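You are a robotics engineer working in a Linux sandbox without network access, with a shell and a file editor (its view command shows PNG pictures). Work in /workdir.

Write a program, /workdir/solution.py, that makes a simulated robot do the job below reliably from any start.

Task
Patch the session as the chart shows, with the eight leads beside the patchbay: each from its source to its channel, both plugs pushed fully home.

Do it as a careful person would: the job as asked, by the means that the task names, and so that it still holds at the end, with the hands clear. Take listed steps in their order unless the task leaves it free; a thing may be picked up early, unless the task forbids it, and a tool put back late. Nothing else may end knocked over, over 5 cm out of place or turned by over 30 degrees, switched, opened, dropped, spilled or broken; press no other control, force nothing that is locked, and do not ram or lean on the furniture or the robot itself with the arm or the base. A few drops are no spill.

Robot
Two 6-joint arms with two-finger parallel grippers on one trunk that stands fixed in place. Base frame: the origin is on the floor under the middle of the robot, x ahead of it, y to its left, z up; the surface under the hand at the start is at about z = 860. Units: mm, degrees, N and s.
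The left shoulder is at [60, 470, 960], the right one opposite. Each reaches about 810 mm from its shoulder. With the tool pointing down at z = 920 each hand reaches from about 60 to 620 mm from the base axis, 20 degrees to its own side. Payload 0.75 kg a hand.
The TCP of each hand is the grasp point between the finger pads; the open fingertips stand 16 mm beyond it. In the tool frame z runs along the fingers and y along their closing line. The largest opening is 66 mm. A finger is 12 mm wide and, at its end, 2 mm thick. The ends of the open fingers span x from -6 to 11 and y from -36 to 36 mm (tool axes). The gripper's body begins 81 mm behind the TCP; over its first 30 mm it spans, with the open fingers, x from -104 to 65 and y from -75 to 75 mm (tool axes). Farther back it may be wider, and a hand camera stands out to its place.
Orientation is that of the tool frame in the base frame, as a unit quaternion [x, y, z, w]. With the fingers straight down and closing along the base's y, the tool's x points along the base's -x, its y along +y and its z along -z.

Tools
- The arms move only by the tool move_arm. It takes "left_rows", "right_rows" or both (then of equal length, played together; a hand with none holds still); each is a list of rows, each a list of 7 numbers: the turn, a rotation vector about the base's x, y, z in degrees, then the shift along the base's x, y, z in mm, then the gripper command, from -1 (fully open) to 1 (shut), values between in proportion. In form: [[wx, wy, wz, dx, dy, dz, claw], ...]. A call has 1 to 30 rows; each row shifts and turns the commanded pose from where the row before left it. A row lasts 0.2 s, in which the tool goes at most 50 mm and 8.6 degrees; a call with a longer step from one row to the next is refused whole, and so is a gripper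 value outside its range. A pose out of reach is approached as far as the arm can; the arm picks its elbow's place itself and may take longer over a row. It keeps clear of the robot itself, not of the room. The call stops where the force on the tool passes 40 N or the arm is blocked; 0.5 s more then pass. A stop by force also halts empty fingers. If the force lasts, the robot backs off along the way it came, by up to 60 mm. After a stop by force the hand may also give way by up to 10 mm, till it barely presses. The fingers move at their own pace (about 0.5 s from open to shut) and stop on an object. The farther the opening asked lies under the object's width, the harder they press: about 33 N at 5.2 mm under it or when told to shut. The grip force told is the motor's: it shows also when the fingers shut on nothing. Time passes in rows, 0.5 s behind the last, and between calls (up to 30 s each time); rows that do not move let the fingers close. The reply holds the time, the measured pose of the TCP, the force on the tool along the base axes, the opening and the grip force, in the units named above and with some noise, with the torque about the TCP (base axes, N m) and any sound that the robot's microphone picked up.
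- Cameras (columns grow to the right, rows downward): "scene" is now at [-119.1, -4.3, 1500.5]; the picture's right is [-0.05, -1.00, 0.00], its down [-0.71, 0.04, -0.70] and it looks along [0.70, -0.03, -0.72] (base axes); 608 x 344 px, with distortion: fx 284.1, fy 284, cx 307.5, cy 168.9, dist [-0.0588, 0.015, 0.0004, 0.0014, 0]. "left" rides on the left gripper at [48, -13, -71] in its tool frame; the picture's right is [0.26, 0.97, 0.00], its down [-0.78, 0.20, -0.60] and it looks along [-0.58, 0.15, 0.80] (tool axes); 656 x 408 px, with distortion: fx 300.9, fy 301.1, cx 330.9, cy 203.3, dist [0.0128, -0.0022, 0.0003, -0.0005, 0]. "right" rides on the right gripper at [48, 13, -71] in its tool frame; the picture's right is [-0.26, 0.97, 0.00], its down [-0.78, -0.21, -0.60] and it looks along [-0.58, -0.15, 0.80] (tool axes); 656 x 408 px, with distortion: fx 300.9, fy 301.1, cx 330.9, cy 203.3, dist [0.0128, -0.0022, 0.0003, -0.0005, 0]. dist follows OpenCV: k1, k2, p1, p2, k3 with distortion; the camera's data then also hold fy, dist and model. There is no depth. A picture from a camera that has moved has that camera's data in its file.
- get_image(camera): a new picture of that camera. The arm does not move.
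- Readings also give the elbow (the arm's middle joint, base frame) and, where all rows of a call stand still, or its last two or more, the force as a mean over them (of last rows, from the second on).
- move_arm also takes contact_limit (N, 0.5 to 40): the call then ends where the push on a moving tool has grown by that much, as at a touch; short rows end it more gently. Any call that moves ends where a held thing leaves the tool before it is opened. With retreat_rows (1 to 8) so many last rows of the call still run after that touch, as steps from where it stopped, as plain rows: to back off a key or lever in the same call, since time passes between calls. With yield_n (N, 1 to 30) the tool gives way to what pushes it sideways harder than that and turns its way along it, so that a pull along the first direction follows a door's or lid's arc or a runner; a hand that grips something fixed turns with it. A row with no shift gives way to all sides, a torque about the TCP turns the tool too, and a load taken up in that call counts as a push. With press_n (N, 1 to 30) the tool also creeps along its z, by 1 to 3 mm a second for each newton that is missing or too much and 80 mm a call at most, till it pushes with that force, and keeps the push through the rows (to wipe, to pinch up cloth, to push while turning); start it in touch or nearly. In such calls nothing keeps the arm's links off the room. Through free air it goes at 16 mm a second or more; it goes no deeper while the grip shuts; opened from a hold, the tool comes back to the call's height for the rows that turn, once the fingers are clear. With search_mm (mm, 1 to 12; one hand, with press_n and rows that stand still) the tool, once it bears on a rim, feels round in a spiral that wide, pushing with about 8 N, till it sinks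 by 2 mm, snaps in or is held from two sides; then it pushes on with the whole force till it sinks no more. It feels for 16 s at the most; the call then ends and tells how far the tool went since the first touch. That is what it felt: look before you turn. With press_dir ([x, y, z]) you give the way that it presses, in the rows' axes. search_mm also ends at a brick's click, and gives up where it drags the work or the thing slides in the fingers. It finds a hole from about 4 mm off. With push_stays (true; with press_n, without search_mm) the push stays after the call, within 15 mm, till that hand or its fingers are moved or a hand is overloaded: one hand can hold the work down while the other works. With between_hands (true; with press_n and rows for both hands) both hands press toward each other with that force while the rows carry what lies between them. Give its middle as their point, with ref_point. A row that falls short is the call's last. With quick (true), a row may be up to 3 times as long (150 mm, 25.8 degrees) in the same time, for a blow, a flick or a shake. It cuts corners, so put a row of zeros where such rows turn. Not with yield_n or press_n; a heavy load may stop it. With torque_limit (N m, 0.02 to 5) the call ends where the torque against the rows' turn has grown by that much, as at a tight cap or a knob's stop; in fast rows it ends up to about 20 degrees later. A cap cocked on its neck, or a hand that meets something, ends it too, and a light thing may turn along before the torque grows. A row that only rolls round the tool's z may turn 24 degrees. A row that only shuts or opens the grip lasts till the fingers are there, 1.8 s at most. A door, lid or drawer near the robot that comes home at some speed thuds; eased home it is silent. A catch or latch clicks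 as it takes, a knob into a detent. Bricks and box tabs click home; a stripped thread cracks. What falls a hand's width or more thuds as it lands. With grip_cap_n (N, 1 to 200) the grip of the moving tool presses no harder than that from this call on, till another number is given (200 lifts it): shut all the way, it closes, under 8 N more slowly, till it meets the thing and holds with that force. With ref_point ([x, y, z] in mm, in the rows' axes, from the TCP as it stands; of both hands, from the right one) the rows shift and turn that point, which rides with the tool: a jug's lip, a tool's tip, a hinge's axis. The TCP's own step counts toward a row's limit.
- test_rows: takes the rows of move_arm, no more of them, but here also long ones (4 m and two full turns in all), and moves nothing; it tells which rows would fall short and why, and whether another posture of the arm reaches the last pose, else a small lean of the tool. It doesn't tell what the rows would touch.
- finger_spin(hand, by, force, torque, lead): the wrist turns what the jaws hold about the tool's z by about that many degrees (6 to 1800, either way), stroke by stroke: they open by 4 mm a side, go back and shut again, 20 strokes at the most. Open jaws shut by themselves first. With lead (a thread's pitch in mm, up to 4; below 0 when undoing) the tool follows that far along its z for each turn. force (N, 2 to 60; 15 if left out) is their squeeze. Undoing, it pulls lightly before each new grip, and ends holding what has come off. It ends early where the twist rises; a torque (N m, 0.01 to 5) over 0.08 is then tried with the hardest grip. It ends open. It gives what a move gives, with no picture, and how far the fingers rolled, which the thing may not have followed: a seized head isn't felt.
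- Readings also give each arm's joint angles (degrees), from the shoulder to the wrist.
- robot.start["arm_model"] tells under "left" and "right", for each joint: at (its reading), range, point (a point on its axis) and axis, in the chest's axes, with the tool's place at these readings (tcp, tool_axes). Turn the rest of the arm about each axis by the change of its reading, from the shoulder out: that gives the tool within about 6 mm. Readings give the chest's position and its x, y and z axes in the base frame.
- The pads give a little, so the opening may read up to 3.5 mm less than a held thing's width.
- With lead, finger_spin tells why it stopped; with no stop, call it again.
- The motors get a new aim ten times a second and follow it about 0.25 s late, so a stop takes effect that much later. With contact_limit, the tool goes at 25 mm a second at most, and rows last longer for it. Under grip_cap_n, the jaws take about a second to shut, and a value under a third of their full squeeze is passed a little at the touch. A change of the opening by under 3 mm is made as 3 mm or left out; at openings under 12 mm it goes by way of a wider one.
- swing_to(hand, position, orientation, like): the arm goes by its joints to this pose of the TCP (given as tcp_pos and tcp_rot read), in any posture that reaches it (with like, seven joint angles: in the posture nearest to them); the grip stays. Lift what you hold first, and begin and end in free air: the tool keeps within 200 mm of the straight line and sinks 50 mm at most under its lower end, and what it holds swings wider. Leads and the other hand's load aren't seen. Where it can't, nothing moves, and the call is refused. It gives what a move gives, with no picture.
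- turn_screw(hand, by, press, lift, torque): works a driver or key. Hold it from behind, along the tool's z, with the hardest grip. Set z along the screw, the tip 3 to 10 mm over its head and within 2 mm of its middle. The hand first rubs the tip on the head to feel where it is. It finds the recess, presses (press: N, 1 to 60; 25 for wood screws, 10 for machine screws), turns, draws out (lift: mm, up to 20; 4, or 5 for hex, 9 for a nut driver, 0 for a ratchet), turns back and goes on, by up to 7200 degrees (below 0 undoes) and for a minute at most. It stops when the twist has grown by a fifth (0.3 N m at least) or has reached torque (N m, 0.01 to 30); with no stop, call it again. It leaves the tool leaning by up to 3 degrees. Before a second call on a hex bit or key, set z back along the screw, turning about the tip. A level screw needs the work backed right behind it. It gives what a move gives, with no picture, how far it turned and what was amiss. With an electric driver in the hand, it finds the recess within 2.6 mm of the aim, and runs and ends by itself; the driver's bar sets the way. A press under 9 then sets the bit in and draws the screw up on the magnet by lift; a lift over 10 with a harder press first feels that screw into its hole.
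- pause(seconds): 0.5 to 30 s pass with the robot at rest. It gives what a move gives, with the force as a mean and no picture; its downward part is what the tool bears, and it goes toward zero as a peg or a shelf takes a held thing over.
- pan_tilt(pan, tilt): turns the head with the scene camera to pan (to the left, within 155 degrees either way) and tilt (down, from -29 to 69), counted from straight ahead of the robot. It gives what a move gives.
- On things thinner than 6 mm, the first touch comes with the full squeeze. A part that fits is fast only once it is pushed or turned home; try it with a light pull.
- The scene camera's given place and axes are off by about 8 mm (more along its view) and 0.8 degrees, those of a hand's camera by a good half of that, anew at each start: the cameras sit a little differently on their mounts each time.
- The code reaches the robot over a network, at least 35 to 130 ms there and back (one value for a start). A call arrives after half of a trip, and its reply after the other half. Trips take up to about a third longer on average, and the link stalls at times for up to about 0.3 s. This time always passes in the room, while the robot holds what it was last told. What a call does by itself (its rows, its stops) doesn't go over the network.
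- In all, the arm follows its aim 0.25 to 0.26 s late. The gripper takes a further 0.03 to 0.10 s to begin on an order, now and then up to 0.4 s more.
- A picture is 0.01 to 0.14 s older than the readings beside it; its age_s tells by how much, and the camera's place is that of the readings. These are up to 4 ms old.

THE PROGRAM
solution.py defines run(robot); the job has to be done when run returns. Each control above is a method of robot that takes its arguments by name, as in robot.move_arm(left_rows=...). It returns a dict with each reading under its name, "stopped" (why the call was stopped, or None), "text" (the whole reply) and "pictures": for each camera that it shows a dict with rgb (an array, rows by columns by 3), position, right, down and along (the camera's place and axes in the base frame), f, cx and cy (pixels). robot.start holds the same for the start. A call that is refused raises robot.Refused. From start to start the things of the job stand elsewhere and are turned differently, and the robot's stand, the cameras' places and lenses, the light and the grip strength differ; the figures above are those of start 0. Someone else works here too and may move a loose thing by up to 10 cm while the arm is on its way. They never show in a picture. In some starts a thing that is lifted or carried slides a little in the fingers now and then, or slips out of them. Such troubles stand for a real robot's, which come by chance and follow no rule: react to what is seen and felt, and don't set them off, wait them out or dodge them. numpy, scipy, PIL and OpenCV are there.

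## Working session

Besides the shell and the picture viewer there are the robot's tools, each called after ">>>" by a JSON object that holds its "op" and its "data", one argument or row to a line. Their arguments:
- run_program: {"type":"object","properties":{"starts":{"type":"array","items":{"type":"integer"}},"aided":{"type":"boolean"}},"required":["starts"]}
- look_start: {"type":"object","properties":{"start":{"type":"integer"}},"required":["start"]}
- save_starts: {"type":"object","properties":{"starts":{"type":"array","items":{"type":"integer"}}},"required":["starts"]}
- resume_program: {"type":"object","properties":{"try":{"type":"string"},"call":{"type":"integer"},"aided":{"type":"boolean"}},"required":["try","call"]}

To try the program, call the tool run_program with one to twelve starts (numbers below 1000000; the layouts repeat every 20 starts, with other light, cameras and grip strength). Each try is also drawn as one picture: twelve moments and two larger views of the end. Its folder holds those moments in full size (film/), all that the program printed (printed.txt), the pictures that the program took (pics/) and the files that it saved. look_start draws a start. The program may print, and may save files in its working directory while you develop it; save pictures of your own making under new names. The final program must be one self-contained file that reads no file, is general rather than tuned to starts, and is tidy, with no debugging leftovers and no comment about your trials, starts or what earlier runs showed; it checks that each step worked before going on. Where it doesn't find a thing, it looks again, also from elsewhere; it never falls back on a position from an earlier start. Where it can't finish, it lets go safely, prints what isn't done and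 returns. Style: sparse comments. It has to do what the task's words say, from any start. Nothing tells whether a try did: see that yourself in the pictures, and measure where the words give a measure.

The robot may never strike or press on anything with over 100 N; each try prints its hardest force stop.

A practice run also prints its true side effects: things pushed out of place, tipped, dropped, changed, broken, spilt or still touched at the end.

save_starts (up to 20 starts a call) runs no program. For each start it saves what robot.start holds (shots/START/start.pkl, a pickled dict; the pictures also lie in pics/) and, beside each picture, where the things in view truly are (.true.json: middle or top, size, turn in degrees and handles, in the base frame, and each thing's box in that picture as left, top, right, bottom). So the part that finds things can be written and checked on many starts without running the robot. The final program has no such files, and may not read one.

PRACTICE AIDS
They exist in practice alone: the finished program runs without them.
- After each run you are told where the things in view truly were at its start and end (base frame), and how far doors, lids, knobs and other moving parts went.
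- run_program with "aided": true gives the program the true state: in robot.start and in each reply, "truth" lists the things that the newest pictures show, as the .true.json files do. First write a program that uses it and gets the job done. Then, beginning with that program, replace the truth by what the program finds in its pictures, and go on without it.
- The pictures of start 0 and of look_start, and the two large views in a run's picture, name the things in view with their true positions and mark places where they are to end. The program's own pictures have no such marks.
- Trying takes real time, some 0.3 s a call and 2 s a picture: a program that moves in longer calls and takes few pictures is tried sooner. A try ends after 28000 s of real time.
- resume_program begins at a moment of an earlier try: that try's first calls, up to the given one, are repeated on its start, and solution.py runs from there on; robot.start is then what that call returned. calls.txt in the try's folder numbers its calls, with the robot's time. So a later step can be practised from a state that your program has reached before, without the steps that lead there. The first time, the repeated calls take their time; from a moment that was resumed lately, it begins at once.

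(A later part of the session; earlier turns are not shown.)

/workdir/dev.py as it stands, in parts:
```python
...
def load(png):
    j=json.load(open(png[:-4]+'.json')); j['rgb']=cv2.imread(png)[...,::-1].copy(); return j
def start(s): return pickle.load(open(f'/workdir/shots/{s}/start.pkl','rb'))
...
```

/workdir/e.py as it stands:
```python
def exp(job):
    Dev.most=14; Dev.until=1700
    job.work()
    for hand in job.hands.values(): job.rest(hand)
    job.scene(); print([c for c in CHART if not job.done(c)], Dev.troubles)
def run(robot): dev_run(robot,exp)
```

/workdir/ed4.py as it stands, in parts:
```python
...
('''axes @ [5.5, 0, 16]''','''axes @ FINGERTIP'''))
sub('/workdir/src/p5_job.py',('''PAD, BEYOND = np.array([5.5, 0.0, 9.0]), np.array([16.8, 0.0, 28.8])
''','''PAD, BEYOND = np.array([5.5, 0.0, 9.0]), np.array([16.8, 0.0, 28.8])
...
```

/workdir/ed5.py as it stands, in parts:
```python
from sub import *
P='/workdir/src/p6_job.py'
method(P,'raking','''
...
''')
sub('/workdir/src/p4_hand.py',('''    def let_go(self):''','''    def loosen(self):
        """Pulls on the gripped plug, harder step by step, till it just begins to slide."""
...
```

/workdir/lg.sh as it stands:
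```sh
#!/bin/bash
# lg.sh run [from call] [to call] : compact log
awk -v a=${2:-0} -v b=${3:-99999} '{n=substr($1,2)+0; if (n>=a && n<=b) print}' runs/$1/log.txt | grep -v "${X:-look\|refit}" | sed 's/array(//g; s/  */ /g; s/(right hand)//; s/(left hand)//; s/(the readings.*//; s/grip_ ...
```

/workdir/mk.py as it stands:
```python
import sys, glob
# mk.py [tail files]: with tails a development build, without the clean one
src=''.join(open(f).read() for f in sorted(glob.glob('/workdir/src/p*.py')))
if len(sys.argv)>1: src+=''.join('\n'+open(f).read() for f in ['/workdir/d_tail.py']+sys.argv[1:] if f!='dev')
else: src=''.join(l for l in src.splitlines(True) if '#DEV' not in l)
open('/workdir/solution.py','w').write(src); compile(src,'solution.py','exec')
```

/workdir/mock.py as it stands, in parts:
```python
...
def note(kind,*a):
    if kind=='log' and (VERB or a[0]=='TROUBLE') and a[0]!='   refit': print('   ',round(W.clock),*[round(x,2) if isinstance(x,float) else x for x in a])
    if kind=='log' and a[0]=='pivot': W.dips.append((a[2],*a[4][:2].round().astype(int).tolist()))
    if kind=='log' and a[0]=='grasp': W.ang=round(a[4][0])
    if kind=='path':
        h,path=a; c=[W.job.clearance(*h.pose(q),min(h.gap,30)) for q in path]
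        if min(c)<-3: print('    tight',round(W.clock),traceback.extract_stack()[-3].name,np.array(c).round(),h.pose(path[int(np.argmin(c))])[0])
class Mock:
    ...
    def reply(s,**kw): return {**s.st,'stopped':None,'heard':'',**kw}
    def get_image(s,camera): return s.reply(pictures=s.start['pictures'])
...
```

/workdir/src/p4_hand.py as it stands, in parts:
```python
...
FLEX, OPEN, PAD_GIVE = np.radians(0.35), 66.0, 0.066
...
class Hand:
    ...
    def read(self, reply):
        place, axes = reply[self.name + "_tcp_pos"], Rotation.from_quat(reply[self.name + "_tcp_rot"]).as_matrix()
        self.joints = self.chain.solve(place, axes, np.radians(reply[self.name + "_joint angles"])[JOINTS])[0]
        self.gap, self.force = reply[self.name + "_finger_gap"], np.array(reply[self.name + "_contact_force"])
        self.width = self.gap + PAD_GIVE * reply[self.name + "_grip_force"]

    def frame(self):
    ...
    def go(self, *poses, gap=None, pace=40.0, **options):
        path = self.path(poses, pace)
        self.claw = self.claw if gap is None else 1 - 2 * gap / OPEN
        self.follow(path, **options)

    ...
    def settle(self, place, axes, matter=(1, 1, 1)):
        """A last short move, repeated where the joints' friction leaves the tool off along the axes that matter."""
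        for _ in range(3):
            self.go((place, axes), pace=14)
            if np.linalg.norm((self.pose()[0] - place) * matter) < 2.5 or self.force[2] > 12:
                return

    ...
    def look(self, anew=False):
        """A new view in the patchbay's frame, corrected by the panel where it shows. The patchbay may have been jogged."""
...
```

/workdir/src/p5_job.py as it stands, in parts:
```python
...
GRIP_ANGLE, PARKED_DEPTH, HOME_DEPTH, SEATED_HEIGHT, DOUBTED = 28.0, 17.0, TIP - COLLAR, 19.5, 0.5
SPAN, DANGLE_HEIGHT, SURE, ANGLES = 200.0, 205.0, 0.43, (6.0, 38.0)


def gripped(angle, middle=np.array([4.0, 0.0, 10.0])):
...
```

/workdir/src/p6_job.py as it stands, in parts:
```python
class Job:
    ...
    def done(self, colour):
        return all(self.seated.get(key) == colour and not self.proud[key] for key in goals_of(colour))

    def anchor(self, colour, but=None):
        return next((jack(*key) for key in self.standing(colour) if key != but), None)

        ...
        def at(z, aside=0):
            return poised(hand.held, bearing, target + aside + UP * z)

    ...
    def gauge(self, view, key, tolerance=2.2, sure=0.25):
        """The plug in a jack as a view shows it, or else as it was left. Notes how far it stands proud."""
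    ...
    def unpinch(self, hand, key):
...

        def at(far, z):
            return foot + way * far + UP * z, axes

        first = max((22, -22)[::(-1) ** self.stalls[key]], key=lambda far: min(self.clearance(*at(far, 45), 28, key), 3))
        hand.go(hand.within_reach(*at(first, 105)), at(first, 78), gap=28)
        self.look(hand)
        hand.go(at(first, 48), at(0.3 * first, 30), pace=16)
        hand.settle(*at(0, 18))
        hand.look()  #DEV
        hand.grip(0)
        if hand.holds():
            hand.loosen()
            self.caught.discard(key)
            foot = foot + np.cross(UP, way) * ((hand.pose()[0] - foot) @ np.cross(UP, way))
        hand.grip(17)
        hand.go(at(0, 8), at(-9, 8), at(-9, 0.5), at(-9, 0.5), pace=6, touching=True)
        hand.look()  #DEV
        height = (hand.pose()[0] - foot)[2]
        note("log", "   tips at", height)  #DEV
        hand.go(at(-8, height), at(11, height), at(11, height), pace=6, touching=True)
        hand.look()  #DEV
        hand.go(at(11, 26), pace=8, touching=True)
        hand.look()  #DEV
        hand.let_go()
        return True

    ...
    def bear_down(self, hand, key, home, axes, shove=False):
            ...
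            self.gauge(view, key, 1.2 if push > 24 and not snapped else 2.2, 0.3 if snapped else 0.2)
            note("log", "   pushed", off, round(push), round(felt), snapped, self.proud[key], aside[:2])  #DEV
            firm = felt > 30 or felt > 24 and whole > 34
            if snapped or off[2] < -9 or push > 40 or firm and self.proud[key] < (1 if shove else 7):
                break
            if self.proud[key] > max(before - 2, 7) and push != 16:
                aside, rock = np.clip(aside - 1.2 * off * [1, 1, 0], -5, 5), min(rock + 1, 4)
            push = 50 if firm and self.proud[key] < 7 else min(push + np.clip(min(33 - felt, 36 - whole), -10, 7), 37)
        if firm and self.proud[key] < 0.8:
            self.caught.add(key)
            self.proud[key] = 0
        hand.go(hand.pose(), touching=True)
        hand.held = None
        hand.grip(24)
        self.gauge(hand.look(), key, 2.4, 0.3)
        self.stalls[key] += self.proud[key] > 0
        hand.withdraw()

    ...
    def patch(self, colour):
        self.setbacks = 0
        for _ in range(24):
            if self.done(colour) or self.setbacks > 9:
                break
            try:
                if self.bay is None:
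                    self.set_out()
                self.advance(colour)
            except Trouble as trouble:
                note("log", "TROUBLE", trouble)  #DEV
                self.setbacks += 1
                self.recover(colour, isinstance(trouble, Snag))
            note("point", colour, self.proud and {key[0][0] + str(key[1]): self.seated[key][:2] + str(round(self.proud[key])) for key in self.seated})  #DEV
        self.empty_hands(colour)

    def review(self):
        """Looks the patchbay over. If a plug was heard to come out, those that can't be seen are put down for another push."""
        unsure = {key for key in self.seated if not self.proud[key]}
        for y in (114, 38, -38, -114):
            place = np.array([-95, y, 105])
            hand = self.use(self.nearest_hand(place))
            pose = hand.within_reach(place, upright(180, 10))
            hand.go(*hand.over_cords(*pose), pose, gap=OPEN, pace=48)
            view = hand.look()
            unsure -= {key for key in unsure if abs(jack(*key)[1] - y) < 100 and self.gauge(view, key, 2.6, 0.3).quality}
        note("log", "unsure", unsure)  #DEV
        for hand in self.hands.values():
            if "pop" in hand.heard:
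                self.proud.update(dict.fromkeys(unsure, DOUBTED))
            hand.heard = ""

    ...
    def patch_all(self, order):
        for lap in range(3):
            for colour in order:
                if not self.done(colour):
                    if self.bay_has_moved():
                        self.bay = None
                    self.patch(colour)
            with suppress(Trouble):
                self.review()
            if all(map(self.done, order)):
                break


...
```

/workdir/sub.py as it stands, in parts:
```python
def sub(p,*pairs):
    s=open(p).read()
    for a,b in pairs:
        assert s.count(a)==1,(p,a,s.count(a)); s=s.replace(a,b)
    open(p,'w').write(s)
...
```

```bash
cd /workdir && cat src/p3_see.py; cat d_tail.py | head -120
```

```text
def mount_shift(views, gap):
    """How far the camera truly sits from its given place, from views of the open fingers in the tool's frame."""
    view, pixels = views[0], []
    image = np.log(np.max([v.rgb.max(2) for v in views], 0).astype(np.float32) + 20)
    corners = np.array([[11.0, -gap / 2, 16.0], [11.0, gap / 2, 16.0]])
    cells = np.stack(np.meshgrid(np.arange(-18, 19), np.arange(-18, 19)), -1)
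    for corner, side in zip(corners, (-1, 1)):
        at, *rays = view.project(corner + np.array([[0, 0, 0], [-11, 0, 0], [19, side * 16, -61]]))
        wedge = np.ones(cells.shape[:2], np.float32)
        for edge, other in (rays, rays[::-1]):
            normal = unit([at[1] - edge[1], edge[0] - at[0]])
            wedge *= np.clip(0.5 + cells @ normal * np.sign(normal @ (other - at)) / 2, 0, 1)
        u, v = np.round(at).astype(int)
        place, match = peak(cv2.matchTemplate(image[v - 78:v + 79, u - 78:u + 79], -wedge, cv2.TM_CCOEFF_NORMED))
        if match < 0.75:
            return None
        pixels.append(np.array([u, v]) + place[::-1] - 60)
    fit = least_squares(lambda shift: (view.project(corners - shift) - pixels).ravel(), np.zeros(3))
    return fit.x if np.linalg.norm(fit.fun) < 6 and np.linalg.norm(fit.x) < 25 else None


def white_of(view):
    """The colour cast of a camera, from the brightest of the nearly grey pixels."""
    grey = np.abs(view.chroma).max(2) < 0.35
    light = view.logs.mean(2)
    return np.median(view.chroma[grey & (light >= np.percentile(light[grey], 90))], 0)


# Log ratios red/green and blue/green of each lead's colour, less those of white.
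TINTS = {"red": (1.0, -0.12), "orange": (0.59, -0.88), "yellow": (0.16, -1.15), "green": (-0.62, -0.47),
         "blue": (-0.35, 0.58), "purple": (0.41, 0.7), "pink": (0.52, 0.16), "white": (0.0, 0.0)}
# A plug, measured from the middle of its coloured body toward its tip.
TIP, COLLAR, BODY, BOOT = 50.0, 20.3, 14.0, -24.0
SHAFT_RADIUS, RADIUS, BOOT_RADII = 3.0, 7.0, (4.3, 2.8)
SIDES = np.arange(0, 360, 15)
Plug = namedtuple("Plug", "middle axis quality", defaults=[1.0])


def tip_of(plug):
    return plug.middle + plug.axis * TIP


def likeness(view, colour):
    """How much each pixel looks like this lead, from 0 to 1."""
    tint = np.float32(TINTS[colour])
    if colour == "white":
        return np.exp(-(view.chroma ** 2).sum(2) / 0.06) * np.clip((view.logs.mean(2) - 4.0) / 0.7, 0, 1)
    strength = np.clip(view.chroma @ tint / (tint @ tint), 0.85, 1.2 if colour == "pink" else 1.8)
    miss = ((view.chroma - strength[..., None] * tint) ** 2).sum(2)
    return np.exp(-miss / (0.075 * strength ** 2)) * np.clip((view.logs.max(2) - 3.0) / 0.5, 0, 1)


def edge_field(view, blur):
    """Per pixel, a vector of twice the angle of the gradient; its length is 1 on the crest of a clear edge."""
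    image = cv2.GaussianBlur(np.dstack([view.logs.mean(2), view.chroma]), (0, 0), blur)
    dx, dy = (cv2.Scharr(image, -1, *order, scale=(blur + 0.8) / 13) for order in ((1, 0), (0, 1)))
    field = np.dstack([(dx * dx - dy * dy).sum(2), (2 * dx * dy).sum(2)])
    crest = cv2.dilate(np.linalg.norm(field, axis=2), np.ones((2 * round(blur) + 3,) * 2))
    return field / (crest + 0.15 ** 2)[..., None]


def plug_outline(from_behind, held):
    """Spots on a plug's edges (along it, across the sight, toward the eye), the way they run, and their weights."""
    def sides(weight, count, first, last):
        return [((along, k * radius, 0), (last[0] - first[0], k * (last[1] - first[1]), 0), weight / count / 2)
                for along, radius in np.linspace(first, last, count) for k in (-1, 1)]

    def arc(weight, along, radius, angles, near=1):
        return [((along, k * radius * np.sin(a), near * radius * np.cos(a)), (0, k * np.cos(a), -near * np.sin(a)),
                 weight / len(angles) / 2) for a in angles for k in (-1, 1)]

    near = 1 if from_behind else -1
    edges = sides(2.0, 7, (COLLAR + 7, SHAFT_RADIUS), (TIP - 3, SHAFT_RADIUS))
    edges += sides(0.6, 2, (BODY + 2, RADIUS), (COLLAR - 1.5, RADIUS))
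    edges += sides(0.8 if held else 2.5, 6, (3 - BODY, RADIUS), (BODY - 2, RADIUS))
    edges += sides(0.8, 3, (BOOT + 1, BOOT_RADII[1] + 0.15), (BOOT + 6, BOOT_RADII[1] + 0.9))
    edges += arc(0.8, TIP + 0.2, 0.8, (0.3,), near) + arc(0.8, COLLAR, RADIUS, (0.65, 0.95), near)
    edges += arc(1.5, BODY, RADIUS, (0.15, 0.5, 0.85)) + arc(0.8, -BODY, RADIUS, (0.75, 1.05), -near)
    edges += arc(1.0, -BODY, BOOT_RADII[0] if from_behind else RADIUS, (0.1, 0.35))
    edges += arc(0.5, BOOT, BOOT_RADII[1], (0.3,))
    spots, ways, weights = (np.float32(part) for part in zip(*edges))
    return np.vstack([spots, spots + 0.5 * unit(ways)]).astype(np.float32), weights / weights.sum()


class PlugMatcher:
    """Scores poses of a plug of one colour against a view. A pose is the middle followed by the axis."""

    def __init__(self, view, colour, held=False):
        self.view, self.colour, self.held = view, colour, held
        self.like, self.light = likeness(view, colour), view.logs.max(2)
        self.fields = {blur: edge_field(view, blur) for blur in (2.0, 0.7)}
        self.outlines = np.array([plug_outline(behind, held)[0] for behind in (False, True)])
        self.weights = plug_outline(True, held)[1]

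    def pixels(self, poses, spots):
        sight, axis = poses[:, :3] - self.view.place, unit(poses[:, 3:])
        side, camera = unit(np.cross(axis, sight)), self.view.axes @ self.view.lens.T
        frames = np.stack([axis, side, np.cross(axis, side)], 1) @ camera
        rays = np.float32(spots) @ np.float32(frames) + np.float32(sight @ camera)[:, None]
        return rays[..., :2] / np.maximum(rays[..., 2:], 1)

    def mean(self, image, poses, alongs, acrosses, radius):
        spots = [(s, a, np.sqrt(max(radius ** 2 - a * a, 0))) for s in alongs for a in acrosses]
        return cv2.remap(image, self.pixels(poses, spots), None, cv2.INTER_LINEAR).mean(1)

    def areas(self, poses):
        """How well the coloured body and the black boot fit, up to 1."""
        length = np.linspace(-11, 11, 5)
        body = self.mean(self.like, poses, length, (-4.5, 0, 4.5), RADIUS)
        around = self.mean(self.like, poses, length, (-9.5, 9.5), 0) + 0.4 * self.mean(self.like, poses, (-20,), (0,), 3.3)
        if self.colour != "white":
            around += 0.4 * self.mean(self.like, poses, (17.5, 30), (-2, 2), 5)
        darker = (self.mean(self.light, poses, (-8, 8, 17), (-3, 3), RADIUS)
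                  - self.mean(self.light, poses, (-19, -22), (0,), 3.3))
        return body * (0.6 + 0.4 * np.clip(darker / 0.7, -1, 1)) - 0.5 * around

    def edges(self, poses, blur=0.7):
        """How well the edges fit, up to 1."""
        behind = np.sum((poses[:, :3] - self.view.place) * poses[:, 3:], 1) > 0
        spots, ahead = np.split(self.pixels(poses, self.outlines[behind.astype(int)]), 2, 1)
        u, v = np.moveaxis(ahead - spots, 2, 0)
        field = cv2.remap(self.fields[blur], np.ascontiguousarray(spots), None, cv2.INTER_LINEAR)
        return (field[..., 0] * (v * v - u * u) - field[..., 1] * 2 * u * v) / (u * u + v * v + 1e-6) @ self.weights

    def fit(self, poses, cost):
        """The best plug found by differential evolution from these poses on; `cost` rates a pose's unlikeliness."""
        random = np.random.default_rng(0)
        scores = self.areas(poses) - cost(poses)
        poses = poses[np.argsort(-scores)[:200]]
        for blur, rounds in ((2.0, 14), (0.7, 22)):
            def rate(poses):
                return self.edges(poses, blur) + 0.5 * self.areas(poses) - cost(poses)

            scores = rate(poses)
            for _ in range(rounds):
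                best = poses[np.argsort(-scores)[random.integers(0, 25, len(poses))]]
                first, second = poses[random.integers(0, len(poses), (2, len(poses)))]
                step = random.uniform(0.1, 0.7, (len(poses), 1))
                trials = poses + random.uniform(0, 1.2, step.shape) * (best - poses) + step * (first - second)
                trials += random.normal(0, blur, poses.shape) * [0.08, 0.08, 0.08, 0.003, 0.003, 0.003]
                trials[:, 3:] = unit(trials[:, 3:])
                rated = rate(trials)
                poses, scores = np.where((rated > scores)[:, None], trials, poses), np.maximum(rated, scores)
        best = poses[[np.argmax(scores)]]
        shaft = 0 if self.colour == "white" else self.mean(self.like, best, (28, 34, 40, 46), (-1, 1), SHAFT_RADIUS)
        quality = self.edges(best) * np.clip(self.areas(best) / 0.4, 0, 1) * np.clip(1.2 - shaft, 0, 1)
        return Plug(best[0, :3], best[0, 3:], float(quality[0]))


def floor_at(points):
    return np.where(np.all(np.abs(np.asarray(points)[..., :2]) <= BAY_HALF, -1), 0.0, -BAY_HEIGHT)


def hangs(point):
    """Whether a plug's middle is below the desk's top, so over its front edge."""
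    return point[2] < 3 - BAY_HEIGHT


def height_over_floor(poses):
    """How far the lowest point of each plug is above the desk or the panel."""
    level = np.sqrt(np.clip(1 - poses[:, 5] ** 2, 0, 1))
    points = [(poses[:, :3] + along * poses[:, 3:], radius) for along, radius in
              ((TIP - 1, SHAFT_RADIUS), (COLLAR, RADIUS), (-BODY, RADIUS))]
    return np.min([point[:, 2] - radius * level - floor_at(point) for point, radius in points], 0)


def settled(plug, ray):
    """The plug slid along the line of sight onto the desk or the panel, if it is that close to lying there."""
    axis = unit(plug.axis * [1, 1, 0]) if abs(plug.axis[2]) < 0.08 else plug.axis
    height = height_over_floor(np.r_[plug.middle, axis][None])[0]
    if not -10 < height < 3 or ray[2] > -0.4:
        return plug
    return Plug(plug.middle - ray * height / ray[2], axis, plug.quality)


def loose_plugs(view, colour, around, within):
    """The plugs of a colour that a view shows within some distance of a point, best first."""
    def cost(poses):
        if hangs(around):
            return 0.05 * (1 + poses[:, 5])
        height = height_over_floor(poses)
        return 0.02 * np.clip(-2 - height, 0, 50) + 0.006 * np.clip(np.abs(height), 0, 12) + 0.3 * np.clip(poses[:, 5] - 0.05, 0, 0.4)

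    matcher, random, plugs = PlugMatcher(view, colour), np.random.default_rng(0), []
    solid = cv2.GaussianBlur(cv2.erode(matcher.like, np.ones((7, 7))), (0, 0), 4)
    spots = np.argwhere((solid == cv2.dilate(solid, np.ones((15, 15)))) & (solid > 0.1))
    for row, column in sorted(spots, key=lambda spot: -solid[tuple(spot)])[:30]:
        ray = view.ray((column, row))
        points = view.place + np.arange(55, 500, 2.0)[:, None] * ray
        if hangs(around):
            possible = (points[:, 0] < -70) & (points[:, 2] < -35) & (points[:, 2] > -240)
        else:
            possible = np.logical_and.accumulate(points[:, 2] > floor_at(points) + 1) & (points[:, 2] < 90)
        points = points[possible & (np.linalg.norm((points - around)[:, :2], axis=1) < within)]
        if not len(points) or any(np.linalg.norm(np.cross(plug.middle - view.place, ray)) < 13 for plug in plugs):
            continue
        shares = random.random(3000) ** (1 if hangs(around) else 3)
        middles = points[-1 - (len(points) * shares).astype(int)] + random.normal(0, 3, (3000, 3))
        axes = unit(random.normal(0, 1, (3000, 3)) * [1, 1, 0.5] - 2 * UP * hangs(around))
        poses = np.c_[middles, axes]
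        if np.max(matcher.areas(poses) - cost(poses)) > 0.3:
            plug = matcher.fit(poses, cost)
            on_chart = plug.middle[0] > 150 and abs(plug.middle[1]) < 250
            if plug.quality > 0.25 and not on_chart and all(np.linalg.norm(plug.middle - other.middle) > 10 for other in plugs):
                plugs.append(plug if hangs(around) else settled(plug, ray))
    return sorted(plugs, key=lambda plug: -plug.quality)


def standing_plug(view, colour, socket):
    """The plug that stands in a jack, at any depth."""
    def cost(poses):
        foot = poses[:, :3] + poses[:, 3:] * poses[:, 2:3] - socket
        return (0.02 * (np.sum(foot[:, :2] ** 2, 1) / 1.0 ** 2 + np.sum(poses[:, 3:5] ** 2, 1) / 0.05 ** 2)
                + 0.1 * np.clip(COLLAR - 2 - poses[:, 2], 0, None))

    random = np.random.default_rng(0)
    axes = unit(random.normal(0, 0.04, (1500, 3)) - UP)
    middles = socket - axes * random.uniform(COLLAR - 2, TIP, (1500, 1)) + random.normal(0, 1, (1500, 3))
    return PlugMatcher(view, colour).fit(np.c_[middles, axes], cost)


def hand_angle(plug):
    return float(np.degrees(np.arctan2(plug.axis[0], plug.axis[2])))


def held_plug(view, colour, expected, slide, swing):
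    """The plug between the fingers, from a view in the tool's frame. It is expected within `slide` mm and `swing` degrees."""
    def cost(poses):
        moved = np.linalg.norm(poses[:, :3] - expected.middle, axis=1) / slide
        turned = np.degrees(np.linalg.norm(poses[:, 3:] - expected.axis, axis=1)) / swing
        return 0.02 * ((poses[:, 1] / 0.7) ** 2 + (poses[:, 4] / 0.03) ** 2) + 0.04 * np.log1p(moved ** 2 + turned ** 2)

    random = np.random.default_rng(0)
    angles = np.radians(hand_angle(expected) + random.normal(0, 2 * swing + 5, 4000))
    middles = expected.middle * [1, 0, 1] + random.normal(0, 1, (4000, 3)) * [slide + 3, 0.4, slide + 3]
    return PlugMatcher(view, colour, held=True).fit(np.c_[middles, np.sin(angles), 0 * angles, np.cos(angles)], cost)


def cord_beside(view, socket, colours):
    """A cord that lies on the panel close to a jack: how clearly it shows, the way to it and its distance.

    One that hangs in the air looks too wide to count."""
    best = (0.0, EX, 0.0)
    for colour in colours:
        like = likeness(view, colour)
        for way in (about_z(angle) @ EX for angle in range(0, 180, 10)):
            points = grid(socket + UP * 2, way, np.cross(UP, way), 15, 12, 0.5)
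            radius, along = np.linalg.norm((points - socket)[..., :2], axis=2), np.abs(np.arange(-24, 25)) / 2
            counts = view.shows(view.project(points)) & (radius > 9 if colour == "white" else along <= 6)
            across = (view.sample(like, points) * counts).sum(1) / np.maximum(counts.sum(1), 10)
            flanks = np.maximum(np.maximum(across[:-16], across[16:]), across[1:-15] + across[15:-1] - 0.5)
            ridge = np.convolve(across, np.ones(5) / 5, "same")[8:-8] - flanks
            offset = (np.argmax(ridge) - 22) / 2
            if ridge.max() > best[0]:
                best = (float(ridge.max()), way * (1 if offset >= 0 else -1), abs(offset))
    return best


def cord_under(views, socket, colours):
    """For each of SIDES, how clearly the views show a cord that passes under the collar of a plug on that side."""
    across, side, radius, flank, bend, rise, along = np.meshgrid(
        (0, -4.2, 4.2), np.radians(SIDES), (5, 7), (-1, 1), (-0.03, 0, 0.025, 0.05), (0, 0.2, 0.45), np.arange(4, 19, 2), indexing="ij")
    flat = (radius + 1j * flank * along * np.exp(0.5j * flank * bend * along) + across * np.exp(1j * flank * bend * along)) * np.exp(1j * side)
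    points = socket + np.stack([flat.real, flat.imag, 2 + rise * np.maximum(along - 5, 0)], -1)
    shown, ridges = 0, 0
    for view in views:
        rays = view.place - points[0]
        hidden = [np.linalg.norm((points[0] - socket + rays * far)[..., :2], axis=-1) < 7.5 for far in np.linspace(0.01, 34 / rays[..., 2].mean(), 9)]
        seen = view.shows(view.project(points[0])) & ~np.any(hidden, 0)
        likes = np.array([view.sample(likeness(view, colour), points.reshape(3 * len(SIDES), -1, 3)).reshape(along.shape) for colour in colours])
        shown, ridges = shown + seen.sum(-1), ridges + ((likes[:, 0] - likes[:, 1:].mean(1)) * seen).sum(-1)
    flanks = ((ridges + 0.3 * len(views)) / (shown + len(views))).max((-1, -2))
    return (0.5 * flanks.min(-1) + 0.5 * flanks.mean(-1)).max((0, 2))
import os, pickle, time, traceback
np.set_printoptions(precision=1, suppress=True, linewidth=220)
class Dev:
    troubles=0; most=99; until=1e9; log=None; calls=[]; n=0; robot=None; recs=[]; last=None; truth=None; job=None; clock=0; t0=time.time()
def dlog(*a):
    if Dev.log is None: Dev.log=open('log.txt','w'); os.makedirs('im',exist_ok=True)
    print(f'[{Dev.n} {Dev.clock:.0f}]',*[round(float(x),2) if isinstance(x,float) else x for x in a],file=Dev.log,flush=True)
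class Spy:
    def __init__(s,robot): s._r=robot; s.start=robot.start; s.Refused=robot.Refused
    def __getattr__(s,k):
        f=getattr(s._r,k)
        def call(**kw):
            r=f(**kw); Dev.n+=1; Dev.clock=r.get('clock',Dev.clock)
            if Dev.clock>Dev.until: raise RuntimeError('out of time')
            Dev.calls.append((Dev.n,k,kw,{a:b for a,b in r.items() if a not in('pictures','text')}))
            if k=='get_image':
                c=kw['camera']; p=r['pictures'][c]; Dev.last=f'im/{Dev.n:04d}_{c[0]}.png'
                cv2.imwrite(Dev.last,p['rgb'][...,::-1]); T=r.get('truth'); Dev.truth=T['things'] if isinstance(T,dict) else T
            elif k=='move_arm':
                h='left' if 'left_rows' in kw else 'right'
                dlog('mv',h[0],len(kw[h+'_rows']),{a:b for a,b in kw.items() if 'rows' not in a and a!='press_dir'} or '',np.array(r[h+'_tcp_pos']),'F',np.array(r[h+'_contact_force']),'gap',r[h+'_finger_gap'],r[h+'_grip_force'],r['stopped'] or '',r.get('heard') or '',r.get(f'the {h} tool went since the first touch') or '')
            return r
        return call
def rec(kind,view,**kw):
    Dev.recs.append(dict(kind=kind,file=Dev.last,pic={k:v for k,v in view.picture.items() if k!='rgb'},place=view.place,axes=view.axes,white=Dev.job.hands[1 if Dev.last[-5]=='l' else -1].white,truth=Dev.truth,**kw))
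def note(kind,*a):
    if kind=='log':
        dlog(*a)
        if a[0]=='TROUBLE':
            Dev.troubles+=1
            if Dev.troubles>=Dev.most: raise RuntimeError('enough troubles')
    elif kind=='path':
        h,path=a
        if Dev.job:
            c=[Dev.job.clearance(*h.pose(q),h.gap) if h.pose(q)[0][0]>-100 else 99 for q in path]
            if min(c)<3: dlog('   tight',np.array(c).round())
    elif kind=='look':
        h,prior,view,reach,fit=a
        if fit: dlog('   look',h.name[0],h.pose()[0],'marks',fit[2:],'reach',reach,'moved',view.place-prior.place)
        rec('look',view,pose=h.pose(),hand=h.name,prior=(prior.place,prior.axes),seated=dict(Dev.job.seated))
    elif kind=='plugs':
        view,c,P=a
        if P: dlog('   plugs',c,[(p.middle.round(),round(heading(p.axis)),round(np.degrees(np.arcsin(p.axis[2]))),round(float(p.quality),2)) for p in P])
    elif kind=='held':
        h,view,c,p=a; place,axes=h.pose()
        dlog('   held',p.middle,'angle',hand_angle(p),'side',float(np.degrees(p.axis[1])),'q',float(p.quality),'tip',place+axes@(p.middle+p.axis*TIP),[((h.frame()[1].T@(t['centre']-h.frame()[0])).round().astype(int).tolist(),t['tilt']) for t in Dev.truth or [] if t['name']==c+' patch plug'])
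        rec('held',view,colour=c,pose=(place,axes),plug=tuple(p),hand=h.name)
    elif kind=='standing':
        view,c,key,p=a; o,F,_=Dev.job.hands[1 if Dev.last[-5]=='l' else -1].frame(); T=[t for t in Dev.truth or [] if t['name']==c+' patch plug']
        t=min(T,key=lambda t:np.linalg.norm(t['centre']-(o+F@jack(*key)))) if T else None
        dlog('   standing',c,key,p.middle-jack(*key)-UP*COLLAR,np.degrees(p.axis[:2]),'q',float(p.quality),t and (t['centre'],t['tilt']))
        rec('standing',view,colour=c,key=key,plug=tuple(p))
    elif kind=='tip':
        h,c,key=a; p,A=h.pose(); H=h.held or gripped(GRIP_ANGLE,BEYOND); o,F,_=h.frame(); T=[t for t in Dev.truth or [] if t['name']==c+' patch plug']
        t=min(T,key=lambda t:np.linalg.norm(t['centre']-(o+F@p))) if T else None
        dlog('T',key,'tip',p+A@tip_of(H)-jack(*key),'lean',np.degrees((A@H.axis)[:2]),t and (t['centre'],t['tilt']))
    elif kind=='point':
        job=Dev.job; state=dict(job.__dict__,robot=None,hands={k:dict(h.__dict__,robot=None,chain=None,mount=(h.mount.place,h.mount.axes)) for k,h in job.hands.items()})
        def plain(x):
            if isinstance(x,Plug): return ('Plug',)+tuple(x)
            if isinstance(x,dict): return {k:plain(v) for k,v in x.items()}
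            if isinstance(x,list): return [plain(v) for v in x]
            return x
        pickle.dump((Dev.n,plain(state)),open(f'ck_{Dev.n:04d}.pkl','wb')); dlog('== point',*a); pickle.dump(Dev.recs,open('recs.pkl','wb'))
def dev_job(robot,resume=None):
    spy=Spy(robot)
    if resume:
        folder=resume.rsplit('/',1)[0]
        spy.start=pickle.load(open(f'/workdir/runs/{folder}/start.pkl','rb'))
    pickle.dump(dict(spy.start),open('start.pkl','wb'))
    job=Dev.job=Job(spy)
    if resume:
        def full(x):
            if isinstance(x,tuple) and x and isinstance(x[0],str) and x[0]=='Plug': return Plug(*x[1:])
            if isinstance(x,dict): return {k:full(v) for k,v in x.items()}
            if isinstance(x,list): return [full(v) for v in x]
            return x
        Dev.n,state=pickle.load(open(f'/workdir/runs/{resume}.pkl','rb')); state=full(state)
        for k,h in job.hands.items(): h.__dict__.update({a:b for a,b in state['hands'][k].items() if a not in('robot','chain','mount')})
        job.__dict__.update({a:b for a,b in state.items() if a not in('robot','hands')})
    return job
def dev_run(robot,f,resume=None):
    try: f(dev_job(robot,resume))
    except Exception: dlog(traceback.format_exc()); print(traceback.format_exc()[-600:])
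    finally: pickle.dump(Dev.recs,open('recs.pkl','wb')); pickle.dump(Dev.calls,open('calls.pkl','wb')); dlog('real',time.time()-Dev.t0)
```

```bash
cd /workdir && cat t56.py; ls runs | tail -30; python3 t56.py | tail -80
```

```text
import re,sys,glob
for run in sorted(glob.glob('runs/020_*')+glob.glob('runs/019_*')):
    seq=[];out=[];last=None
    for l in open(run+'/log.txt'):
        m=re.search(r'standing (\w+) \(\'(\w)\w+\', (\d)\) \[\s*(\S+)\s+(\S+)\s+(\S+?)\s*\].* q ([\d.]+)',l)
        if m: last=m
        m=re.search(r'^\[(\d+).*pushed \[.*\] (\d+) (-?\d+) (\w+)',l)
        if m: seq.append(f"{m[3]}:{float(last[6])+1.1:.0f}{'*' if m[4]=='True' else ''}"); key=last[2]+last[3]; n=m[1]
        if '== point' in l and seq: out.append(key+'('+' '.join(seq)+')'); seq=[]
    print(run[5:],' '.join(out)[:900])
014_start0
014_start1
014_start7
014_start8
015_start10
015_start11
015_start2
015_start5
016_start10
016_start13
016_start2
016_start5
017_start21
017_start22
017_start28
017_start33
018_start43
018_start46
018_start49
018_start55
019_start63
019_start66
019_start69
019_start75
020_start24
020_start36
020_start38
020_start39
021_start24
022_start24
019_start63 s2(12:11*) c1(20:11 19:-1*) s1(11:4 22:1*) c3(12:6 20:-0*) s6(15:0*)
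019_start66 s1(10:0*) c3(16:12 21:1*) s5(20:11 20:-1*) c7(12:0*) s6(24:10 23:-0*)
019_start69 s1(14:6 22:-0*) c3(13:10 17:-0*) s5(14:-0*) c7(10:0*)
019_start75 s1(12:-0*) c3(14:6 20:-0*) c7(20:12 21:1*) s5(10:2 25:2 32:2 43:1)
020_start24 c1(7:1*) s2(10:8*) s1(13:5 22:3 27:3 32:4) c3(16:10 17:0*) s1(14:-0*) s5(9:1*) c7(15:3 23:1*) s3(14:3 23:2 31:2) c5(19:12 24:5 30:2 43:5) c5(19:6 30:6 32:3 43:3) c5(22:7 28:4 30:3 31:3 43:4) c5(20:5 28:4 29:2 33:2 43:4) c5(21:6 26:5 33:3 43:3) c5(23:7 25:4 43:4 43:2) c5(22:5 27:4 28:2 43:3 43:3) c5(24:6 26:4 35:4 43:4) c5(24:7 25:4 35:3 43:0*) s3(20:4 22:-0*) c8(14:0*) s7(18:10 25:0*) s6(15:1*) c4(15:0*) c2(21:12 23:2 35:-0*) s4(20:10 21:0*) s8(14:35*) c6(19:10 21:1*)
020_start36 s2(19:11 23:-1*) c1(13:1*) s1(18:10 16:-0*) c3(9:0*) s5(12:-0*) c7(17:6 25:1*) s3(11:-1*) c5(15:4 24:2 35:3 43:3*) c5(17:4 25:2*) c8(14:0*) s7(14:-1*) s6(17:0*) c4(15:0*) s4(14:0*) c2(12:0*) s8(21:11 23:0*) c6(16:0*) c5(25:26 28:4 34:3) c5(22:26 24:3 43:7)
020_start38 s1(13:0*) c3(9:1*) s5(12:0*) c7(14:0*) s3(14:11 17:-0*) c5(16:1*) c8(8:0*) s7(14:0*) s2(15:-1*) c1(17:0*) s6(10:1*) c4(17:7 22:0*) s4(11:-0*) c2(19:3 27:0*) s8(18:9 24:4 29:4 32:2) c6(20:4 29:3 30:3 34:3) c6(27:5 28:2*) c6(14:4 29:4 33:4 43:4*)
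020_start39 s1(15:10 18:0*) c3(10:12 19:-0*) s5(17:5 28:1*) c7(14:2 30:1*) s3(12:-0*) c5(13:0*) c8(15:11 16:-1*) s7(14:-0*) s2(20:11 21:1*) c1(20:11 20:1*) s6(12:-1*) c4(17:3 32:3) c4(20:0 28:2 28:0 38:1) s4(20:12 22:-0*) c2(15:0*) s8(14:-1*) c6(22:10 24:4 32:3) c6(21:4 30:4 28:4 36:4 43:2*)
```

```bash
cd /workdir && cat > t62.py <<'E'
import pickle,sys,numpy as np,glob
for d in sys.argv[1:]:
    C=pickle.load(open(d+'/calls.pkl','rb')); t=0; mv=0; rows=0; n=0; im=0; imt=0
    for k,name,kw,r in C:
        dt=r['clock']-t; t=r['clock']
        if name=='move_arm': n+=1; mv+=dt; rows+=len(kw.get('left_rows') or kw.get('right_rows'))
        else: im+=1; imt+=dt
    print(d,'T',t,'moves',n,'rows',rows,'rowtime',rows*.2,'tail',n*.6,'rest',round(mv-rows*.2-n*.6),'images',im,round(imt))
E
python3 t62.py runs/020_*; nproc; cat sm.sh ev.sh fin.py
```

```text
2
#!/bin/bash
# sm.sh run : troubles, snags and finished leads
awk '/TROUBLE|SNAG|CAUGHT|order|unsure|real/ {print} /== point/ { if ($5!=c) {print $1,$2,"LEAD",$5; c=$5} last=$0 } END {print last}' runs/$1/log.txt | tr -d "'" | sed 's/  */ /g; s/TROUBLE/!/' | cut -c1-${W:-230} | paste -sd' ' | fold -w 4000
#!/bin/bash
# ev.sh run from to : events only
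X="look\|refit\|tight\|cords\| mv \|bay \| T (\|standing\|picked at\|mount" W=${W:-150} ./lg.sh $1 $2 $3 | sed 's/== point \([a-z]*\) {.*, \(.*, .*\)}/== \1 \2/; s/ side [-0-9.]*//; s/ \[(\[\([^]]*\)\], \([0-9]*\)), (\[\([^]]*\)\], \([0-9]*\))\]/ T \1 \2 | \3 \4/'
import sys,pickle,numpy as np
for run in sys.argv[1:]:
    R=pickle.load(open(f'runs/{run}/recs.pkl','rb')); D={}
    for r in R[-40:]:
        for t in r['truth'] or []:
            if 'patch plug' in t['name']: D[(t['name'][:2],round(t['centre'][0]/25),round(t['centre'][1]/25))]=(t['centre'],t['tilt'])
    print(run,' '.join(f"{k[0]}{v[0][2]:.0f}/{v[1]}" for k,v in sorted(D.items())))
print([t for t in R[-1]['truth'] if 'patch' in t['name']][:2])Traceback (most recent call last):
  File "/workdir/t62.py", line 5, in <module>
    dt=r['clock']-t; t=r['clock']
       ~^^^^^^^^^
KeyError: 'clock'
```

```bash
cd /workdir && cp -r src src_022 && cat > ed6.py <<'E'
from sub import *
J='src/p6_job.py'
sub(J,
("""        hand.settle(*at(0, 18))
        hand.look()  #DEV
""","""        hand.settle(*at(0, 18))
        hand.look()
"""),
("""pace=6, touching=True)
        hand.look()  #DEV
        height""","""pace=6, touching=True)
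        hand.look()
        height"""),
("""at(11, height), pace=6, touching=True)
        hand.look()  #DEV
        hand.go(at(11, 26), pace=8, touching=True)
        hand.look()  #DEV
""","""at(11, height), pace=6, touching=True)
        self.robot.get_image(camera=hand.name)  #DEV
        hand.go(at(11, 26), pace=8, touching=True)
"""),
("""        if firm and self.proud[key] < 0.8:
""","""        if snapped and felt < 18:
            with suppress(Trouble):
                hand.go((aim, axes), push=push + 9, touching=True)
        if firm and self.proud[key] < 0.8:
"""),
("self.gauge(view, key, 2.6, 0.3).quality","self.gauge(view, key, 2.6, 0.38).quality"),
("""            if self.done(colour) or self.setbacks > 9:
""","""            if self.done(colour) or self.setbacks > 9 or self.late():
"""),
("""            if all(map(self.done, order)):
""","""            if all(map(self.done, order)) or self.late():
"""),
("""    def anchor(self, colour, but=None):
""","""    def late(self):
        return max(hand.clock for hand in self.hands.values()) > TIME_ALLOWED

    def anchor(self, colour, but=None):
"""))
sub('src/p4_hand.py',("""        self.width = self.gap + PAD_GIVE * reply[self.name + "_grip_force"]
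""","""        self.width, self.clock = self.gap + PAD_GIVE * reply[self.name + "_grip_force"], reply["clock"]
"""))
sub('src/p5_job.py',("""SPAN, DANGLE_HEIGHT, SURE, ANGLES = 200.0, 205.0, 0.43, (6.0, 38.0)
""","""SPAN, DANGLE_HEIGHT, SURE, ANGLES = 200.0, 205.0, 0.43, (6.0, 38.0)
TIME_ALLOWED = 2700.0
"""))
E
python3 ed6.py && grep -n "clock" mock.py | head; python3 - <<'E'
import pickle
s=pickle.load(open('/workdir/runs/020_start24/start.pkl','rb')); print(s.get('clock'))
C=pickle.load(open('/workdir/runs/020_start24/calls.pkl','rb')); print({(c[1],'clock' in c[3]) for c in C})
E
sed -n 1,60p mock.py
```

```text
8:    if kind=='log' and (VERB or a[0]=='TROUBLE') and a[0]!='   refit': print('   ',round(W.clock),*[round(x,2) if isinstance(x,float) else x for x in a])
13:        if min(c)<-3: print('    tight',round(W.clock),traceback.extract_stack()[-3].name,np.array(c).round(),h.pose(path[int(np.argmin(c))])[0])
29:        W.clock+=.5+.2*len(rows); W.calls+=1
51:            if other[2] and np.linalg.norm(other[0]-pl[0])>265: print('    taut',round(W.clock),c,other[2],pl[0])
67:def look(h,anew=False): h.marks=30; W.clock+=.5; return FV(h)
80:    W.clock=0; W.calls=0; W.dips=[]; W.r=Mock(k,np.random.default_rng(seed+k),slip); job=W.job=Job(W.r); t=time.time()
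86:    print(k,'OK' if ok else 'FAIL',sum(map(job.done,CHART)),'clock',round(W.clock),'calls',W.calls,'cpu',round(time.time()-t),W.dips,flush=True)
0.0
{('get_image', False), ('move_arm', True)}
import sys, pickle, glob, time, traceback
exec(''.join(open(f).read() for f in sorted(glob.glob('/workdir/src/p*.py'))))
np.set_printoptions(precision=1, suppress=True, linewidth=220)
bays=pickle.load(open('/workdir/bays.pkl','rb'))
VERB=False
class W: pass
def note(kind,*a):
    if kind=='log' and (VERB or a[0]=='TROUBLE') and a[0]!='   refit': print('   ',round(W.clock),*[round(x,2) if isinstance(x,float) else x for x in a])
    if kind=='log' and a[0]=='pivot': W.dips.append((a[2],*a[4][:2].round().astype(int).tolist()))
    if kind=='log' and a[0]=='grasp': W.ang=round(a[4][0])
    if kind=='path':
        h,path=a; c=[W.job.clearance(*h.pose(q),min(h.gap,30)) for q in path]
        if min(c)<-3: print('    tight',round(W.clock),traceback.extract_stack()[-3].name,np.array(c).round(),h.pose(path[int(np.argmin(c))])[0])
class Mock:
    class Refused(Exception): pass
    def __init__(s,k,rng,slip):
        s.start=pickle.load(open(f'/workdir/shots/{k}/start.pkl','rb')); s.rng=rng; s.slip=slip
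        s.o,s.yaw=bays[k][:2]; s.F=about_z(s.yaw); s.st=dict(s.start); s.hold={'left':None,'right':None}
        s.plugs={}
        for side,cols in ((1,('red','orange','yellow','purple')),(-1,('blue','white','green','pink'))):
            for i,c in enumerate(cols):
                x=rng.uniform(-60,55); ax=about_z(rng.uniform(-18,18))@-EX
                s.plugs[c]=[[np.array([x,side*(208+75*i+36*j),-43.]),ax,None] for j in (0,1)]
    def reply(s,**kw): return {**s.st,'stopped':None,'heard':'',**kw}
    def get_image(s,camera): return s.reply(pictures=s.start['pictures'])
    def move_arm(s,grip_cap_n=None,contact_limit=None,**kw):
        (k,rows),=kw.items(); n=k[:-5]; h=W.job.hands[1 if n=='left' else -1]; heard=''; stopped=None
        assert 1<=len(rows)<=30
        W.clock+=.5+.2*len(rows); W.calls+=1
        for r in rows: assert np.linalg.norm(r[:3])<=8.6 and np.linalg.norm(r[3:6])<=50 and abs(r[6])<=1
        if np.any(np.array(rows)[:,:6]): q=s.path[-1]
        else: q=h.joints
        p,A,_=h.chain.forward(q); s.st[n+'_tcp_pos']=p; s.st[n+'_tcp_rot']=Rotation.from_matrix(A).as_quat(); s.st[n+'_joint angles']=np.degrees(np.insert(q,2,0))
        p,A=h.pose(q); gap=(1-rows[-1][6])*33
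        if gap<5 and not s.hold[n]:
            for c in s.plugs:
                for pl in s.plugs[c]:
                    if np.linalg.norm(A.T@(pl[0]-p)-PAD)<12 or pl[2] and np.linalg.norm(A.T@(pl[0]-p)-BEYOND)<8: s.hold[n]=[c,pl,A.T@(pl[0]-p)*[1,0,1],unit(A.T@pl[1]*[1,0,1])]
        H=s.hold[n]
        if H:
            c,pl=H[:2]
            if grip_cap_n==10:
                o=max(np.degrees(np.arcsin(np.clip(0,0,1))),0); H[3]=gripped(s.rng.normal(29,5)).axis
            was=pl[0][2]; pl[0],pl[1]=p+A@H[2],A@H[3]; tip=pl[0]+pl[1]*TIP
            pl[2]=next((key for key in JACKS if np.linalg.norm((tip-jack(*key))[:2])<3 and tip[2]<-3),None)
            if pl[2] and tip[2]<-26: heard='snap'; pl[0]=jack(*pl[2])+UP*(COLLAR-1)
            other=[x for x in s.plugs[c] if x is not pl][0]; d=(other[0]-pl[0])*[1,1,0]
            if not other[2] and np.linalg.norm(d)>215:
                other[0]=pl[0]+unit(d)*215; other[0][2]=7+floor_at(other[0]); other[1]=unit(d)
                if 160<abs(other[0][1])<183 and abs(other[0][0])<80: other[0][1:]=np.sign(other[0][1])*183,-43
            if other[2] and np.linalg.norm(other[0]-pl[0])>265: print('    taut',round(W.clock),c,other[2],pl[0])
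            lost=not pl[2] and len(rows)>5 and s.rng.random()<s.slip
            if gap>15 or lost:
                s.hold[n]=None
                if lost: stopped='slip'
                if not pl[2]: pl[0]=np.r_[pl[0][:2],7+floor_at(pl[0])]; pl[1]=about_z(s.rng.uniform(0,360))@EX
            else: gap=12
        s.st[n+'_finger_gap']=gap
        return s.reply(heard=heard,stopped=stopped)
_path=Hand.path
```

```bash
cd /workdir && timeout 500 python3 mock.py 0 | tail -5; python3 mk.py && python3 -m pyflakes solution.py 2>&1 | head; grep -c "note(" solution.py; wc -l solution.py; python3 mk.py e.py
```

```text
0 OK 8 clock 1208 calls 730 cpu 20 [(1, 25, -168), (1, 0, -168), (1, 25, 168), (6, -63, 57), (1, 25, 168), (1, -63, -19), (1, 25, 168), (1, 25, 169), (1, 25, 168), (1, 25, 168), (1, -30, 168), (1, 25, -168), (1, 25, -168), (1, 25, -168), (1, 25, -168), (1, 25, -168), (1, 0, -168)]
python3.13: No module named pyflakes
0
1769 solution.py
```

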